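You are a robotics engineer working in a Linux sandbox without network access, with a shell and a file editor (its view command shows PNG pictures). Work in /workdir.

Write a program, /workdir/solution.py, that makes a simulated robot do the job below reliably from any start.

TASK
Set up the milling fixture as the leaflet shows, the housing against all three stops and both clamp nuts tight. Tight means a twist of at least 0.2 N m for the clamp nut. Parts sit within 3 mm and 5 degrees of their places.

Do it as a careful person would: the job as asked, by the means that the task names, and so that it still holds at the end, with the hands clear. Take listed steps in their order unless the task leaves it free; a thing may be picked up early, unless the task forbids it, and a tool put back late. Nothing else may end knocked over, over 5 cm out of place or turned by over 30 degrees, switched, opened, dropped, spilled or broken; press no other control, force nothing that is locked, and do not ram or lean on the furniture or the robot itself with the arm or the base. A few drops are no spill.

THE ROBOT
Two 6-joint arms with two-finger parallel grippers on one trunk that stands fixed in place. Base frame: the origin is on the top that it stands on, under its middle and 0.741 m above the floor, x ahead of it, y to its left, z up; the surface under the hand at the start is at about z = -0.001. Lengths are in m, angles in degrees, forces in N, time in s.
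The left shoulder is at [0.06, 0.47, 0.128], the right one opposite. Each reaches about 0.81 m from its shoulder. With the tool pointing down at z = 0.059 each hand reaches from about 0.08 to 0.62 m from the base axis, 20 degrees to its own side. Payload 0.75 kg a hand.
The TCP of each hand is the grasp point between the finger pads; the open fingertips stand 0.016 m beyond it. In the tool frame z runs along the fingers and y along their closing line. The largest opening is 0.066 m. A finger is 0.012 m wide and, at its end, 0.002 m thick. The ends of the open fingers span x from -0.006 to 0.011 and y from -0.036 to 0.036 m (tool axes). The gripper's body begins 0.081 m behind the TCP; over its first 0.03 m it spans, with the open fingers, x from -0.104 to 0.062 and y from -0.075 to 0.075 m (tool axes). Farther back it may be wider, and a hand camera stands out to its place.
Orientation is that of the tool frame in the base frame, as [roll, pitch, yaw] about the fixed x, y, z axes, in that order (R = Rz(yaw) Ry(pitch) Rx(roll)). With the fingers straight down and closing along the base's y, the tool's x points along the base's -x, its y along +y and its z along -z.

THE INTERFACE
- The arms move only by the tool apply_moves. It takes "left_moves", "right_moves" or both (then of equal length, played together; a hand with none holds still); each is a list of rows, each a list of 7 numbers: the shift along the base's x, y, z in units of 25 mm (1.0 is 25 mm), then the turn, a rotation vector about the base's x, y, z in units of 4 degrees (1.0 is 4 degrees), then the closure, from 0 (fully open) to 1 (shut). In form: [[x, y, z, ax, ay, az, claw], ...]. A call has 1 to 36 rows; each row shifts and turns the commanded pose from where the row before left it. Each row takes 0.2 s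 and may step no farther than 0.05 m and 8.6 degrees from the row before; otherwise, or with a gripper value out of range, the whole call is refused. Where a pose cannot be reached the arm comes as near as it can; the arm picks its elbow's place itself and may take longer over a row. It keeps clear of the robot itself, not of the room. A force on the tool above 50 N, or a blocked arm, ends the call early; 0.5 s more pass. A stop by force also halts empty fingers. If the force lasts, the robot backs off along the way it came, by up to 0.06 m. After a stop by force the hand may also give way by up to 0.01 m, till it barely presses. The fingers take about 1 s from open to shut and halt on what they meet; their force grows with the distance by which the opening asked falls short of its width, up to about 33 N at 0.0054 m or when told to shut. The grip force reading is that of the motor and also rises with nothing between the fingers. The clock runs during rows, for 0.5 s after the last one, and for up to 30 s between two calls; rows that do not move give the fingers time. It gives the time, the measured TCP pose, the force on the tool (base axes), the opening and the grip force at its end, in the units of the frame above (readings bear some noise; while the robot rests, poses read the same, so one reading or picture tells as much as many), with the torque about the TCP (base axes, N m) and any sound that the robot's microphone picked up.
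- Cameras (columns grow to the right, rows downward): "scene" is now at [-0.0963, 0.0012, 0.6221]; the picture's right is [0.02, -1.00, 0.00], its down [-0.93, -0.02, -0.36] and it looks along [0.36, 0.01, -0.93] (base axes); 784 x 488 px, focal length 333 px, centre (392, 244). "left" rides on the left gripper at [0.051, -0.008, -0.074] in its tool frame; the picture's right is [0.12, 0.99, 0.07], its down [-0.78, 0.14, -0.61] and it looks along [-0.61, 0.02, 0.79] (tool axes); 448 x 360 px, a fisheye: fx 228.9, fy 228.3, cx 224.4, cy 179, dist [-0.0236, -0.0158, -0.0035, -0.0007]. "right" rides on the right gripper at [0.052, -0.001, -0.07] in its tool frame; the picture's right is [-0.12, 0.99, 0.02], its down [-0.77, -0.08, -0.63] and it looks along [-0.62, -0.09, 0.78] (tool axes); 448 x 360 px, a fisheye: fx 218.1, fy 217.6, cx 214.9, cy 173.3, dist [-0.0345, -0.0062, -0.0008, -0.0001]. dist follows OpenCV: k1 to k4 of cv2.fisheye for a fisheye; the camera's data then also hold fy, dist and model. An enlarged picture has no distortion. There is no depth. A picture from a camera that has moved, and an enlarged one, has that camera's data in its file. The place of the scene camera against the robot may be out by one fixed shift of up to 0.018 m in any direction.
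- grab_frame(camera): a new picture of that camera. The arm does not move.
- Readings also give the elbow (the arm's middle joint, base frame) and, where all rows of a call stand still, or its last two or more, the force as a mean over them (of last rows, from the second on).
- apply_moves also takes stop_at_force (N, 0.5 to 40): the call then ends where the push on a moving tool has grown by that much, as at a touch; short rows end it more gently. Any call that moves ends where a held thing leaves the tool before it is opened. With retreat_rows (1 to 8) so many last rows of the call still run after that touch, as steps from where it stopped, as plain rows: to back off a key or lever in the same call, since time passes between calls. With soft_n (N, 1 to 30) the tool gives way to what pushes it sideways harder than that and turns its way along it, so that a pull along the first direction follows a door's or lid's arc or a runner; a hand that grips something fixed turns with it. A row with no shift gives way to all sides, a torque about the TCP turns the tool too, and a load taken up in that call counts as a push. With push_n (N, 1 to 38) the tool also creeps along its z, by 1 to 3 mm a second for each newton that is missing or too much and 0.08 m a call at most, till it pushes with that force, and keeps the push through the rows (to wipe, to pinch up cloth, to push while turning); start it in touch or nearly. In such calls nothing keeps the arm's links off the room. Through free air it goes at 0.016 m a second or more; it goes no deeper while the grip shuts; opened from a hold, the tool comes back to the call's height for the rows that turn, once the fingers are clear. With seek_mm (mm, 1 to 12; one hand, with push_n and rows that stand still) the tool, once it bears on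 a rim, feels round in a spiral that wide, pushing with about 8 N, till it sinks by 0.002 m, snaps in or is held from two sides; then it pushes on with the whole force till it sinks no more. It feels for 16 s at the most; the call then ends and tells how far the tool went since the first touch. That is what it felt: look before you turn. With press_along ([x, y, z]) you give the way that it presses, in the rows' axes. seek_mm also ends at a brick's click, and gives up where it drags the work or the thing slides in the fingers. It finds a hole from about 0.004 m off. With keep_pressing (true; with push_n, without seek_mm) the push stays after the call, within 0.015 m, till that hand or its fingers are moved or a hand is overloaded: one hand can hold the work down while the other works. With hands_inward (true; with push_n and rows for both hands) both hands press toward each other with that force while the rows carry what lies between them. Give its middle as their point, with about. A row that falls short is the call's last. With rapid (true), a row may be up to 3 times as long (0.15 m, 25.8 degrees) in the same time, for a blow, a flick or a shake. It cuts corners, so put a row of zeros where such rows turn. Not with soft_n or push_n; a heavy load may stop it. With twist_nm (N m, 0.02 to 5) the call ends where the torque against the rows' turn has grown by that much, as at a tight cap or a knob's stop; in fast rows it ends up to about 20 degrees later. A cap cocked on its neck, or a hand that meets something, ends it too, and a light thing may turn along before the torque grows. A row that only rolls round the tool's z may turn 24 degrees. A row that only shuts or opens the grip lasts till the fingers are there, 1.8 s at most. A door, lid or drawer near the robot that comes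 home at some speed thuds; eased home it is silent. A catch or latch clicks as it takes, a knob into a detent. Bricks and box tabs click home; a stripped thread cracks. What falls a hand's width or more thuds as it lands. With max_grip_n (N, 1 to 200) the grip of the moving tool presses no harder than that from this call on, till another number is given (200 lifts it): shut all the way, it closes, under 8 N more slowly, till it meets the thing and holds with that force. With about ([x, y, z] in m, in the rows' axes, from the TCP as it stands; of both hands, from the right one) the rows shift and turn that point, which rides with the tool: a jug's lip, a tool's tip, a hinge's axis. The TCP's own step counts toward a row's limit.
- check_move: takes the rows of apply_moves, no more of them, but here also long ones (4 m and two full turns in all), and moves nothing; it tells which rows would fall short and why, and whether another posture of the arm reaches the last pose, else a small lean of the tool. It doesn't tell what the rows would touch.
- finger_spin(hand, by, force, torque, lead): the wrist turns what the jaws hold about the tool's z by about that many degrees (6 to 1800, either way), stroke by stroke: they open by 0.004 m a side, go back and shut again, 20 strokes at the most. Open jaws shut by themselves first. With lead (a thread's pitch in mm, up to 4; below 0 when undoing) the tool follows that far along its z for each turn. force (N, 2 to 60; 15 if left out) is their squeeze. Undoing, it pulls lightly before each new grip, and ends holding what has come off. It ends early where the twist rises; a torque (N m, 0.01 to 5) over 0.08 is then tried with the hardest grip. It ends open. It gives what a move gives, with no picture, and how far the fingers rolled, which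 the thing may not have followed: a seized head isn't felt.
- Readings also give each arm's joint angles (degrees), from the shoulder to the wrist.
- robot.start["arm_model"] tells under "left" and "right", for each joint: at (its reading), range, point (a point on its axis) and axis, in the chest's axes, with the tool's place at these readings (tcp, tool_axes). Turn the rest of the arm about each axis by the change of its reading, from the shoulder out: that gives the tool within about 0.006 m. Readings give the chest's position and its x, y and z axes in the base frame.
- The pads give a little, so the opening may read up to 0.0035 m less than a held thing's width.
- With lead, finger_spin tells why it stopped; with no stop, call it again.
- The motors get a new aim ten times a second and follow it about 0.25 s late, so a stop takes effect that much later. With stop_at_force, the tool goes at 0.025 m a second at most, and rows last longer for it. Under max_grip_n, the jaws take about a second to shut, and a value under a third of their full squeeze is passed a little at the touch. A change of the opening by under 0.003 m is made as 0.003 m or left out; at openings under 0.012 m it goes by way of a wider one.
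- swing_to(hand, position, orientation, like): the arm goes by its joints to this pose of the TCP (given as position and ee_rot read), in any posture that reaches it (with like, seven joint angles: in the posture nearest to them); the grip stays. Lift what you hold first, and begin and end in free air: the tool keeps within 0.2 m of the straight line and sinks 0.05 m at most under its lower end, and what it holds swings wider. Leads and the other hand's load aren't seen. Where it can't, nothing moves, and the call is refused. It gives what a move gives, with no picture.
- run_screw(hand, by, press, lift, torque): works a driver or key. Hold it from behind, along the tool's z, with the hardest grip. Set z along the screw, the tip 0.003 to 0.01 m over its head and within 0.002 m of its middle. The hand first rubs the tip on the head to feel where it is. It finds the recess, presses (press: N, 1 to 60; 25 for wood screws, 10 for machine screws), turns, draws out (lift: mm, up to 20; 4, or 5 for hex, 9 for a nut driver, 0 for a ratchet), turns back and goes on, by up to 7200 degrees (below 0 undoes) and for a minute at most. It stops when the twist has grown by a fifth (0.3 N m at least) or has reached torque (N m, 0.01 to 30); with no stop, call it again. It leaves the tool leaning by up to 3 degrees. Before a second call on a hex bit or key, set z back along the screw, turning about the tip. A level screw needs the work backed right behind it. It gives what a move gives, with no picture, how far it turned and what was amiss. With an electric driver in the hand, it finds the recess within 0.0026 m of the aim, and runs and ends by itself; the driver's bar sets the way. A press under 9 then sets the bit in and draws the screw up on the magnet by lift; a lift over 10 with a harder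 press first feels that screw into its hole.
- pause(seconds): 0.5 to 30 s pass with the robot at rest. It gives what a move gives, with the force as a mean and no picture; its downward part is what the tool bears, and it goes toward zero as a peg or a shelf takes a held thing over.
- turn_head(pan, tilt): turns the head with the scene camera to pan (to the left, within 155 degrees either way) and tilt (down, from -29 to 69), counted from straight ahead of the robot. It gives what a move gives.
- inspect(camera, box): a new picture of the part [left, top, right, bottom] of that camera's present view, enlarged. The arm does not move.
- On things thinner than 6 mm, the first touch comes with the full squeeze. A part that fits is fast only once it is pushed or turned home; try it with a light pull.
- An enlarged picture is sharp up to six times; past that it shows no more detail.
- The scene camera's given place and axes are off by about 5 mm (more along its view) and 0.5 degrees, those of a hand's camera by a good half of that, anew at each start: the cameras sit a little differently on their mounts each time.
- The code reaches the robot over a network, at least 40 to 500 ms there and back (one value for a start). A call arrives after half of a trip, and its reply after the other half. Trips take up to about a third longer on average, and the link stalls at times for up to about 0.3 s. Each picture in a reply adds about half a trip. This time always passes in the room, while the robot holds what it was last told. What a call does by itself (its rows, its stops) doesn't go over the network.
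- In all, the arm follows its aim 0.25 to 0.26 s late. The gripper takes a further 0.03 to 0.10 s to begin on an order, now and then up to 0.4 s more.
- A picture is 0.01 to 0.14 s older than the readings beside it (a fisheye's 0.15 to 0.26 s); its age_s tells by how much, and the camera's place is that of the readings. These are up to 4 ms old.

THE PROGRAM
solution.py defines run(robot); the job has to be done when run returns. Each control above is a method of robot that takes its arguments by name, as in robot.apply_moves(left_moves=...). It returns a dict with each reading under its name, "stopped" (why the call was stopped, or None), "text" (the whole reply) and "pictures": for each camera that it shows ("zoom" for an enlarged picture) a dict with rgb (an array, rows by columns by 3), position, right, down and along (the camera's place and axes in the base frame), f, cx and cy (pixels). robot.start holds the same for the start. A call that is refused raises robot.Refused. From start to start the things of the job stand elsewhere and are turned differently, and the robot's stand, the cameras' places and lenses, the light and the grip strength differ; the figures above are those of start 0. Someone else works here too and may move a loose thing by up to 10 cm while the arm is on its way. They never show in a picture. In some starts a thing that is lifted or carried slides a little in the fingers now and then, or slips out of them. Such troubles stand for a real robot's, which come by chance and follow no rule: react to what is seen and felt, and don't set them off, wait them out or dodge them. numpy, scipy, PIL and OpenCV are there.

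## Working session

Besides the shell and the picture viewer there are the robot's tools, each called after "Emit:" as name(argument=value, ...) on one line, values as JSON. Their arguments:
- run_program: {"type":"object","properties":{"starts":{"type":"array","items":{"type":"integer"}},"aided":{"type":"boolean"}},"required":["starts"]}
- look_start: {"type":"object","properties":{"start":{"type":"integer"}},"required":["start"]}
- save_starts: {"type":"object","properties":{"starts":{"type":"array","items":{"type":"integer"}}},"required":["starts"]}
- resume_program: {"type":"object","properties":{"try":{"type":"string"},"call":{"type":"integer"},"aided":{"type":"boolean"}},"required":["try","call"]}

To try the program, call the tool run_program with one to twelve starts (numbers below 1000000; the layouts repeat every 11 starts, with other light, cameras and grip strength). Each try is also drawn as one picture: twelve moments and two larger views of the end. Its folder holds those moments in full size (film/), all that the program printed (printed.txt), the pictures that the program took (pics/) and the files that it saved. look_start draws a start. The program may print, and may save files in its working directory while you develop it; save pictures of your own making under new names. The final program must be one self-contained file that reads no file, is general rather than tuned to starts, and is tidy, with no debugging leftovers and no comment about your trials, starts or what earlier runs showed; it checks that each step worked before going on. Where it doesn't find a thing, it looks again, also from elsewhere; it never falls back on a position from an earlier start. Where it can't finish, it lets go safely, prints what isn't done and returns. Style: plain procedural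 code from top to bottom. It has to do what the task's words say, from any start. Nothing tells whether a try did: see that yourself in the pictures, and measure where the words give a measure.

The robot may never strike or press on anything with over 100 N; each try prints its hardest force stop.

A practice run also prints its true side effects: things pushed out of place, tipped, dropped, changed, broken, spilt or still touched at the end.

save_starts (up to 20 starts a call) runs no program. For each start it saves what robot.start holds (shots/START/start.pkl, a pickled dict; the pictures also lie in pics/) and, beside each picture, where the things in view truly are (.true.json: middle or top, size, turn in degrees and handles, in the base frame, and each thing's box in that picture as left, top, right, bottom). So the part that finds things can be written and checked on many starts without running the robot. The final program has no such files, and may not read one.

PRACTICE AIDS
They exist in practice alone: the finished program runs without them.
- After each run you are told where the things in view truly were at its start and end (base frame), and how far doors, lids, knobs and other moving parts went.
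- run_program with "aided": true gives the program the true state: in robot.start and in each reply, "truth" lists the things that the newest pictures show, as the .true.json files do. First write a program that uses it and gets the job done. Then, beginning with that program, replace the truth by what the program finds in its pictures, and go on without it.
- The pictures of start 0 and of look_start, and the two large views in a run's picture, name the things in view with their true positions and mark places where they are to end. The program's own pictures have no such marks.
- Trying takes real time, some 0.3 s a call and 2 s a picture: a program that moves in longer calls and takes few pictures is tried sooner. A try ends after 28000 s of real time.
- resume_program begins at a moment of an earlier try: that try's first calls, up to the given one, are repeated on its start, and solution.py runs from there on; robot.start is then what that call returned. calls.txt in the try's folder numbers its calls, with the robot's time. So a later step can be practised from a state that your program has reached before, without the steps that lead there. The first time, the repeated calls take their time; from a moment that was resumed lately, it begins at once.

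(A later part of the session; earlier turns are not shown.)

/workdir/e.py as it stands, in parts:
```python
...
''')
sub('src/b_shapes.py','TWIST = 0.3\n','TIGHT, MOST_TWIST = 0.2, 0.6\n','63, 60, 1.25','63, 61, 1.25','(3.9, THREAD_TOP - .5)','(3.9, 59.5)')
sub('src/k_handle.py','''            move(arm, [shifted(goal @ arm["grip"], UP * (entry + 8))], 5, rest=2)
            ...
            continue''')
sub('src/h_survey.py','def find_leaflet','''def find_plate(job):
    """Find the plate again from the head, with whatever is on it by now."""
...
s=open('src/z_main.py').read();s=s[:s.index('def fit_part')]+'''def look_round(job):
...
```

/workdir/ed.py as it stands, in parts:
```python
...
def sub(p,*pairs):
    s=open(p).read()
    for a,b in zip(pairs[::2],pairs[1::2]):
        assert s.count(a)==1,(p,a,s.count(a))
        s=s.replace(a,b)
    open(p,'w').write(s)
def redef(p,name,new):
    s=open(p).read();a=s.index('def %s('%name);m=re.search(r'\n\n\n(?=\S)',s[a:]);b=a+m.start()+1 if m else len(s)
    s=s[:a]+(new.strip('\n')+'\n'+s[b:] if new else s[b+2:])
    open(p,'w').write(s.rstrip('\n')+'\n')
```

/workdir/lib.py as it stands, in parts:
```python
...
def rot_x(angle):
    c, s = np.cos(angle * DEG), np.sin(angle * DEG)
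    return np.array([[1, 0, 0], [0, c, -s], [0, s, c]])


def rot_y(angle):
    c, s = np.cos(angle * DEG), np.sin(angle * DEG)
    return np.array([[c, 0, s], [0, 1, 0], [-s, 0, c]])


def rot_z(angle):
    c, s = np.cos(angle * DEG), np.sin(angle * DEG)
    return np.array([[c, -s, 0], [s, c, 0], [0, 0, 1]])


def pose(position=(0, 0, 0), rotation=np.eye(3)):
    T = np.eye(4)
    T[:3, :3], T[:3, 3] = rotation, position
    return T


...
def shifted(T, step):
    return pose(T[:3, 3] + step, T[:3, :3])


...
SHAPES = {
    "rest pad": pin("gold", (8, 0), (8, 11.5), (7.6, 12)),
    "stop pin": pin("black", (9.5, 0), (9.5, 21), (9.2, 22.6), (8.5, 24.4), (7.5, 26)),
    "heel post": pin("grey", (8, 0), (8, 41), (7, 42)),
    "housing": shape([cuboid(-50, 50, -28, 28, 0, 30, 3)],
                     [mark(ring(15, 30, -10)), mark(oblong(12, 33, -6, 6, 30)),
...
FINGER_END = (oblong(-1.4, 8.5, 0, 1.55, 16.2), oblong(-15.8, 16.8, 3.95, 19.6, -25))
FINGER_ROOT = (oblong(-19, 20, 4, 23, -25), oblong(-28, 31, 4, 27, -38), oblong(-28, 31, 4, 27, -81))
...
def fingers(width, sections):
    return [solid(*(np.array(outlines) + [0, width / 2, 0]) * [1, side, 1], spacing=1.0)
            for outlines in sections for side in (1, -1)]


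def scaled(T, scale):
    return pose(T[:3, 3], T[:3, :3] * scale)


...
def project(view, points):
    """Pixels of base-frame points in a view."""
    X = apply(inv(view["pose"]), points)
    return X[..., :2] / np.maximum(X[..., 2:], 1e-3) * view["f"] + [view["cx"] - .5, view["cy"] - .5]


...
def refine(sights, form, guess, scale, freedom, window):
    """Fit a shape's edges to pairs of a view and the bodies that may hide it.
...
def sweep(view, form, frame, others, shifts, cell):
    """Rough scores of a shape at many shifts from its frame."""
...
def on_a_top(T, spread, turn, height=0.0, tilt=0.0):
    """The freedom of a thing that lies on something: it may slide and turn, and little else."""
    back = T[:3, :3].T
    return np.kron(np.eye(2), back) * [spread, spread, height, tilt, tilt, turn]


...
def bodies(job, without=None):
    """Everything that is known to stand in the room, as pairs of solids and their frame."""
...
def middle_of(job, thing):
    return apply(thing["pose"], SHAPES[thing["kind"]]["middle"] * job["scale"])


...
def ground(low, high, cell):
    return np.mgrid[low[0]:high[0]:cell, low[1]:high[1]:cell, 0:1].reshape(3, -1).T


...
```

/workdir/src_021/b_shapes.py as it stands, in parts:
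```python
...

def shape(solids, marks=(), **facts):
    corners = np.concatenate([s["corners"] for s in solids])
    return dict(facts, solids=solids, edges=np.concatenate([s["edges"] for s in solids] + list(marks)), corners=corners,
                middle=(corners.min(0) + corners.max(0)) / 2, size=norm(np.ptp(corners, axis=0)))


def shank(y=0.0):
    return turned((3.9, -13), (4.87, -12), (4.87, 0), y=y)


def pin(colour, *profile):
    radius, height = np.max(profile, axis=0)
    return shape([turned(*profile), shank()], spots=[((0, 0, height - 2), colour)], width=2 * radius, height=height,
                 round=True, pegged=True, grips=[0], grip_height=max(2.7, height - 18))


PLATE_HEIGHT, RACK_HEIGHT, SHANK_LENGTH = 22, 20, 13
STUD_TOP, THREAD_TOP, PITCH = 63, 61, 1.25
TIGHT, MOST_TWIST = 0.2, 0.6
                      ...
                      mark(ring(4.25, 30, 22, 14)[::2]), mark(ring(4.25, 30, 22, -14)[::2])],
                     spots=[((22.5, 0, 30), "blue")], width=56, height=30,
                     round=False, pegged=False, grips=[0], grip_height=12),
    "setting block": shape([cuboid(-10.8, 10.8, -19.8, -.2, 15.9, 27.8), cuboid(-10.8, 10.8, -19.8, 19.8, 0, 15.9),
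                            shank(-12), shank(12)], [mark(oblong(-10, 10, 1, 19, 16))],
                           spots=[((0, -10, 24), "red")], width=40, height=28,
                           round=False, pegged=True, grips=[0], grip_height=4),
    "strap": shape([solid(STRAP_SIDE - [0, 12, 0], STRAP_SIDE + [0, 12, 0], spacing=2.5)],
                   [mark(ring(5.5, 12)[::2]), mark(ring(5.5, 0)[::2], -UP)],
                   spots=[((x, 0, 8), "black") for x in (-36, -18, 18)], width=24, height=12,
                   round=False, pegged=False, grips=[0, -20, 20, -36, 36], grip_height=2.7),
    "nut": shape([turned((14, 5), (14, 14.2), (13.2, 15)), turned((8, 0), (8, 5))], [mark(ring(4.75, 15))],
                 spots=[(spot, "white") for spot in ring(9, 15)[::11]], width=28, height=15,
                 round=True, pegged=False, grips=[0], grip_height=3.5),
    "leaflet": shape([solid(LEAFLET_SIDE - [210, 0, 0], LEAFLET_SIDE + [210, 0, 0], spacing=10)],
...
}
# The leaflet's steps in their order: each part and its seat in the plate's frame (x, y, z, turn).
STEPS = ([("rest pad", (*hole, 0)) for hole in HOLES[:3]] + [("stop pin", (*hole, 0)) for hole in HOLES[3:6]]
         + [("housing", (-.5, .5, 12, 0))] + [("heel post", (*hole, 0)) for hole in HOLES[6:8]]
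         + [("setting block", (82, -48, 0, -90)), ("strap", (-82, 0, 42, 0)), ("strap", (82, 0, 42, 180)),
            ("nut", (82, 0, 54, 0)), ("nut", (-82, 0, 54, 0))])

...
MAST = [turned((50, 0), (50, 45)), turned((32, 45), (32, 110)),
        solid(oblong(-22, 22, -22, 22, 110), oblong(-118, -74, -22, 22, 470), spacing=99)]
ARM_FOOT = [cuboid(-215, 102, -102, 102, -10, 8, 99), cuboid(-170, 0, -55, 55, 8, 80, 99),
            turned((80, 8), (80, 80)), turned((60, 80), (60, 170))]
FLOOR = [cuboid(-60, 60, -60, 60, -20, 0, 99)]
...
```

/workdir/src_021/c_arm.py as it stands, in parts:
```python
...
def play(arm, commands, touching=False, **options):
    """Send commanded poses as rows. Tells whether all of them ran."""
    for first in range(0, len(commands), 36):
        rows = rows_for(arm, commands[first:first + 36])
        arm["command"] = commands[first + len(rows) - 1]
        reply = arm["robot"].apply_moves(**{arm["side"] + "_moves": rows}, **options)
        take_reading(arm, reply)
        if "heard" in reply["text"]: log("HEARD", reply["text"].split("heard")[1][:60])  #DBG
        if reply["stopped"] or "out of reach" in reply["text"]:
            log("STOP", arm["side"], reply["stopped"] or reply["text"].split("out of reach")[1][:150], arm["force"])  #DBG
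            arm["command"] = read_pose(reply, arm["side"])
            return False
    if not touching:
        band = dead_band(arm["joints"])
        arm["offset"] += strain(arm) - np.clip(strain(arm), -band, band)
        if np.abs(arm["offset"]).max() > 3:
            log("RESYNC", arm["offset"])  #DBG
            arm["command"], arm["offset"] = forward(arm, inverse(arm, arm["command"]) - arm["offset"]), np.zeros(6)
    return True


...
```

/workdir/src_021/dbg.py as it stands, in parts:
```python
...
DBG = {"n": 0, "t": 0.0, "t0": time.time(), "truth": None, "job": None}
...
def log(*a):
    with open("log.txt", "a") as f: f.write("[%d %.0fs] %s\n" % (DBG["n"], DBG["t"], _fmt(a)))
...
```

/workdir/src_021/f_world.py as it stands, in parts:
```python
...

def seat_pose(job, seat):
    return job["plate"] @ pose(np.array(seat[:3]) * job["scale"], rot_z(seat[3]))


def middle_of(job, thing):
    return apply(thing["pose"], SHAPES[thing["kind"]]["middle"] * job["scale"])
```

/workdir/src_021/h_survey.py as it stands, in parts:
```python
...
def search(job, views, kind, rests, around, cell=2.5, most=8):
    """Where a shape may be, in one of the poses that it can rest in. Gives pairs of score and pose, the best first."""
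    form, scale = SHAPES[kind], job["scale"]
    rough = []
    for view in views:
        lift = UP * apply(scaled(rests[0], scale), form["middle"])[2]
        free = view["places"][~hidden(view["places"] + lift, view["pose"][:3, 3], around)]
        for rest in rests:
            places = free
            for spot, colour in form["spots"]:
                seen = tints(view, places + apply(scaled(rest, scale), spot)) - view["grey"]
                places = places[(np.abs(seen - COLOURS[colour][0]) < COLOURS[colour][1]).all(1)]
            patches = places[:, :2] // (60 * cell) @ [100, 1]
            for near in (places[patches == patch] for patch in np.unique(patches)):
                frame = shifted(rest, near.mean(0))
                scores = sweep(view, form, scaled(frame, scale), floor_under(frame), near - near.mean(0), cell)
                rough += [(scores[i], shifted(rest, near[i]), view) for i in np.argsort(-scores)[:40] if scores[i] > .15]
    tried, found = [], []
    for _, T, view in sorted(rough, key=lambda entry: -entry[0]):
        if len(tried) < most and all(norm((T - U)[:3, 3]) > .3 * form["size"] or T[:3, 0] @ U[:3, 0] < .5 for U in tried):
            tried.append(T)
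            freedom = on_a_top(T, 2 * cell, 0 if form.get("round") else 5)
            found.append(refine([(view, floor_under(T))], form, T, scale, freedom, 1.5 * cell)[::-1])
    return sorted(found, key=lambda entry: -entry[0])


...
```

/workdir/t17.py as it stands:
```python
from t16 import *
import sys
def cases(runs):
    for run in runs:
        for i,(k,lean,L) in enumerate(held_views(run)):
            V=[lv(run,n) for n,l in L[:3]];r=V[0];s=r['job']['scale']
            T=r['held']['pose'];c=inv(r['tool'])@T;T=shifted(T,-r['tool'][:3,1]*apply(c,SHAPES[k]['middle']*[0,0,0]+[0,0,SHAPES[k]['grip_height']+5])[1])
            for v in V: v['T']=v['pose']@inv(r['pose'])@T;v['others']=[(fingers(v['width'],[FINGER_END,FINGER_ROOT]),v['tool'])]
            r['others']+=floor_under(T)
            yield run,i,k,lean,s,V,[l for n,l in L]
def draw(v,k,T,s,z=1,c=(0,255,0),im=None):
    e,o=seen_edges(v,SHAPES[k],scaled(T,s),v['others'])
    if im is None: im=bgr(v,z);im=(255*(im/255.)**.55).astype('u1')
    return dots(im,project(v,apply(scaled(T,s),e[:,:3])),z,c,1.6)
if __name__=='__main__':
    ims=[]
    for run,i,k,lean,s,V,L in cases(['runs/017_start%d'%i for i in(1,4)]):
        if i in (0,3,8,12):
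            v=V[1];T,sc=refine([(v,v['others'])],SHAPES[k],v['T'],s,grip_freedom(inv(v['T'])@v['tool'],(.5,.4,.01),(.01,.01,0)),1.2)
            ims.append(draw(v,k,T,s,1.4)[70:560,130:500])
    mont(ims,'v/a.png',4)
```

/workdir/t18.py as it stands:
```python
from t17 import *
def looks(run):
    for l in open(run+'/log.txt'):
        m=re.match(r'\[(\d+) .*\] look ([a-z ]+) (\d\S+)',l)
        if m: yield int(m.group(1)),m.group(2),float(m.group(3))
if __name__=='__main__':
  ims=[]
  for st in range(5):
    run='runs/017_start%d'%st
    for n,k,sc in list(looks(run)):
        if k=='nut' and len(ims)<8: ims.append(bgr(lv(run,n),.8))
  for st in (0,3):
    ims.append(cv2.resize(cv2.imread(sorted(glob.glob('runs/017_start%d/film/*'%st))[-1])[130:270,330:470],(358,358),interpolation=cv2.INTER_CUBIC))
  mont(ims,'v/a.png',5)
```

```bash
cd /workdir && cat > t26.py <<'EOF'
from t18 import *
import lib
def ctx(v,k):
    J=dict(v['job'],arms=[{'held':None,'shoulder':np.array([60,470,0])},{'held':None,'shoulder':np.array([60,-470,0])}])
    c=[t for t in J['things'] if t['kind']==k]
    th=min(c,key=lambda t:norm(project(v,middle_of(J,t))-224))
    return J,th
def fit(v,J,th,T,reach=6):
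    form=SHAPES[th['kind']];s=J['scale']
    others=[(fingers(v['width'],[FINGER_END,FINGER_ROOT]),v['tool']),*bodies(J,th)]
    shifts=ground((-reach,-reach),(reach+.1,reach+.1),1);rough=[]
    for turn in [0] if form['round'] else (-8,-4,0,4,8):
        U=pose(T[:3,3],rot_z(turn)@T[:3,:3]);sc=sweep(v,form,scaled(U,s),others,shifts,1);rough.append((sc.max(),shifted(U,shifts[sc.argmax()])))
    U=max(rough,key=lambda e:e[0])[1]
    return refine([(v,others)],form,U,s,on_a_top(U,2,0 if form['round'] else 3,.4),1.5)
if __name__=='__main__':
  for st in (5,6,7,8,10,12,13):
    run='runs/021_start%d'%st;out=[]
    for n,k,sc in looks(run):
        if k in('strap','nut') and sc>.3:
            v=lv(run,n);J,th=ctx(v,k);m=SHAPES[k]['middle']*J['scale']
            alts=[np.eye(3),rot_y(180)]+([rot_z(180),rot_x(180)] if k=='strap' else [])
            S=[fit(v,J,th,th['pose']@pose(m,R)@pose(-m))[1] for R in alts]
            out.append('%s%.2f:%s'%(k[0],S[0],','.join('%d'%(100*(x-S[0])) for x in S[1:])))
    print(st,' '.join(out))
EOF
time python3 t26.py
```

```text
5 s0.61:-7,-11,5 s0.64:-10,-18,1 s0.72:-16,-21,-2 s0.66:-10,-18,-4 s0.74:-10,-24,-4 s0.77:-5,-19,-3 n0.58:-32 n0.60:-35 n0.62:-40 n0.73:-44 n0.69:-42 n0.64:-43 n0.63:-38 n0.63:-37
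6 s0.79:-12,-24,-3 s0.78:-11,-21,-4 s0.69:-11,-13,0 s0.83:-17,-22,-11 s0.84:-16,-21,-10 s0.64:-13,-17,-11 n0.63:-41 n0.64:-44 n0.63:-46 n0.64:-39 n0.65:-42 n0.71:-46 n0.66:-41 n0.68:-37 n0.75:-50
7 s0.69:-9,-16,1 s0.76:-10,-19,-6 s0.65:-6,-10,0 s0.62:-9,-9,-6 s0.65:-8,-11,-3 s0.61:-4,-11,-11 n0.63:-35 n0.65:-38 n0.70:-46 n0.67:-44 n0.63:-32 n0.67:-39 n0.76:-52 n0.73:-46 n0.75:-52 n0.60:-39 n0.63:-32 n0.68:-43 n0.73:-42
8 s0.70:-12,-20,-4 s0.66:-10,-17,-3 s0.61:-4,-12,-2 s0.73:-16,-19,-14 s0.70:-6,-20,-2 s0.67:-14,-22,-12 n0.63:-40 n0.63:-32 n0.56:-40 n0.56:-32 n0.58:-40 n0.66:-46 n0.57:-34 n0.59:-41 n0.60:-31
10 s0.65:-9,-13,1 s0.70:-10,-22,-5 s0.68:-8,-14,-3 s0.71:-15,-18,-8 s0.70:-14,-17,-8 s0.57:-2,-12,-6 n0.68:-43 n0.70:-48 n0.75:-47 n0.60:-34 n0.56:-31 n0.65:-38 n0.66:-44 n0.71:-45 n0.62:-47 n0.64:-45
12 s0.61:-7,-16,-5 s0.76:-12,-21,-13 s0.72:-7,-17,-8 s0.57:-3,-9,2 s0.75:-14,-22,-3 s0.71:-5,-15,-2 n0.64:-39 n0.65:-36 n0.61:-31 n0.44:-19 n0.53:-36 n0.71:-43 n0.61:-36 n0.62:-42 n0.65:-44
13 s0.81:-10,-21,-4 s0.81:-11,-22,-20 s0.71:-2,-13,-2 s0.80:-11,-22,0 s0.80:-12,-21,-2 s0.72:-4,-15,-3 n0.65:-26 n0.70:-32 n0.63:-26 n0.75:-40 n0.72:-47 n0.65:-27 n0.68:-29 n0.63:-34 n0.74:-41 n0.70:-46
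real	0m19.733s
user	0m19.498s
sys	0m0.368s
```

```bash
cd /workdir && cat > e1.py <<'EOF'
from ed import sub, redef
sub('src/b_shapes.py',
'''                 round=True, pegged=True, grips=[0], grip_height=max(2.7, height - 18))''',
'''                 round=True, pegged=True, grip_height=max(2.7, height - 18), waist=max(6, height - 14), tumbles=[90, 180])''',
'''def shape(solids, marks=(), **facts):
    corners = np.concatenate([s["corners"] for s in solids])
    return dict(facts, solids=solids,''',
'''def shape(solids, marks=(), **facts):
    """A part's solids with the facts about it.

    spots: points and their colours; grips: places along x where it can be held; grip_height: how low the fingertips
    go; waist: the height at which it is held aslant; tumbles: the turns about y at which it lies when it has fallen;
    twins: the turns after which it looks much the same.
    """
    corners = np.concatenate([s["corners"] for s in solids])
    facts = {"grips": [0], "tumbles": [], "twins": [], "round": False, "pegged": False, **facts}
    return dict(facts, solids=solids,''',
'''STUD_TOP, THREAD_TOP, PITCH = 63, 61, 1.25''','''STUD_TOP, NUT_TRAVEL, PITCH = 63, 7, 1.25''',
''' width=56, height=30,
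                     round=False, pegged=False, grips=[0], grip_height=12),''',''' width=56, grip_height=12),''',
''' width=40, height=28,
                           round=False, pegged=True, grips=[0], grip_height=4),''',
''' width=40, pegged=True, grip_height=4, waist=9, tumbles=[90, -90]),''',
''' width=24, height=12,
                   round=False, pegged=False, grips=[0, -20, 20, -36, 36], grip_height=2.7),''',
''' width=24,
                   grips=[0, -20, 20, -36, 36], grip_height=2.7, twins=[rot_z(180)]),''',
''' width=28, height=15,
                 round=True, pegged=False, grips=[0], grip_height=3.5),''',
''' width=28,
                 round=True, grip_height=3.5, waist=9.5, tumbles=[90, 180], twins=[rot_y(180)]),''',
''' width=2 * radius, height=height,
''',''' width=2 * radius,
''',
'''("nut", (82, 0, 54, 0)), ("nut", (-82, 0, 54, 0))])''','''("nut", (82, 0, 61, 0)), ("nut", (-82, 0, 61, 0))])''',
'''each part and its seat in the plate's frame (x, y, z, turn).
''','''each part and its seat in the plate's frame (x, y, z, turn).
# A nut's seat is where its thread takes.
''')

sub('src/c_arm.py','''        arm["command"] = commands[first + len(rows) - 1]
        reply = arm["robot"].apply_moves(**{arm["side"] + "_moves": rows}, **options)
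''','''        try:
            reply = arm["robot"].apply_moves(**{arm["side"] + "_moves": rows}, **options)
        except arm["robot"].Refused:
            log("STOP refused")  #DBG
            return False
        arm["command"] = commands[first + len(rows) - 1]
''')

redef('src/f_world.py','seat_pose','''
def seat_pose(job, seat):
    """A seat is a place in the plate's frame with a turn about z, and for a part that is laid down one about y."""
    return job["plate"] @ pose(np.array(seat[:3]) * job["scale"], rot_z(seat[3]) @ rot_y(sum(seat[4:])))


def upright(T):
    return T[2, 2] > .9


def shows_turn(form, T):
    return not form["round"] or abs(T[2, 2]) < .9


def floor_under(T):
    """What hides the pegs of a part that stands upright at T."""
    return [(FLOOR, T)] if upright(T) else []
''')
redef('src/f_world.py','bodies','''
def body(job, kind, T):
    return SHAPES[kind]["solids"], scaled(T, job["scale"])


def bodies(job, without=None, racks=True):
    """Everything that is known to stand in the room, as pairs of solids and their frame."""
    held = [arm["held"] for arm in job["arms"]]
    things = [thing for thing in job["things"] if not any(thing is other for other in (without, *held))]
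    return ([body(job, thing["kind"], thing["pose"]) for thing in things] + job["racks"] * racks
            + [body(job, "plate", job["plate"]), (MAST, pose())]
            + [(ARM_FOOT, pose(arm["shoulder"] * [1, 1, 0])) for arm in job["arms"]])
''')
redef('src/h_survey.py','floor_under','')
EOF
python3 e1.py && grep -n "for body in\|body\[" src/*.py | cut -c1-150
```

```text
src/e_match.py:10:        for body in solids:
src/e_match.py:11:            if not (norm(np.cross(unit(sight), body["middle"] - origin), axis=1) < body["radius"]).any():
src/e_match.py:13:            rate = sight @ body["normals"].T + 1e-9
src/e_match.py:14:            crossing = (body["offsets"] - .15 - body["normals"] @ origin) / rate
src/f_world.py:19:    for body in solids:
src/f_world.py:20:        near = ((local - body["middle"]) ** 2).sum(1) < (body["radius"] + 30) ** 2
src/f_world.py:22:            gaps[near] = np.minimum(gaps[near], (local[near] @ body["normals"].T - body["offsets"]).max(1))
src/f_world.py:44:                     + [distances(points, *body) for body in around]])
src/h_survey.py:65:    around = [body for body in bodies(job) if body[0] is not MAST]
src/h_survey.py:70:        free = min(distances([middle_of(job, thing)], *body)[0] for body in bodies(job)) > 3
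src/i_plan.py:64:    around = [body for body in around if body[0] is MAST or norm((body[1] - T)[:2, 3]) < 400]
src/i_plan.py:128:    room = np.min([distances(rim, *body) for body in bodies(job)], axis=0).reshape(len(spots), -1).min(1)
src/j_look.py:83:    others = [own_fingers(arm)] + [body for body in bodies(job) if body[0] is not SHAPES["plate"]["solids"]]
```

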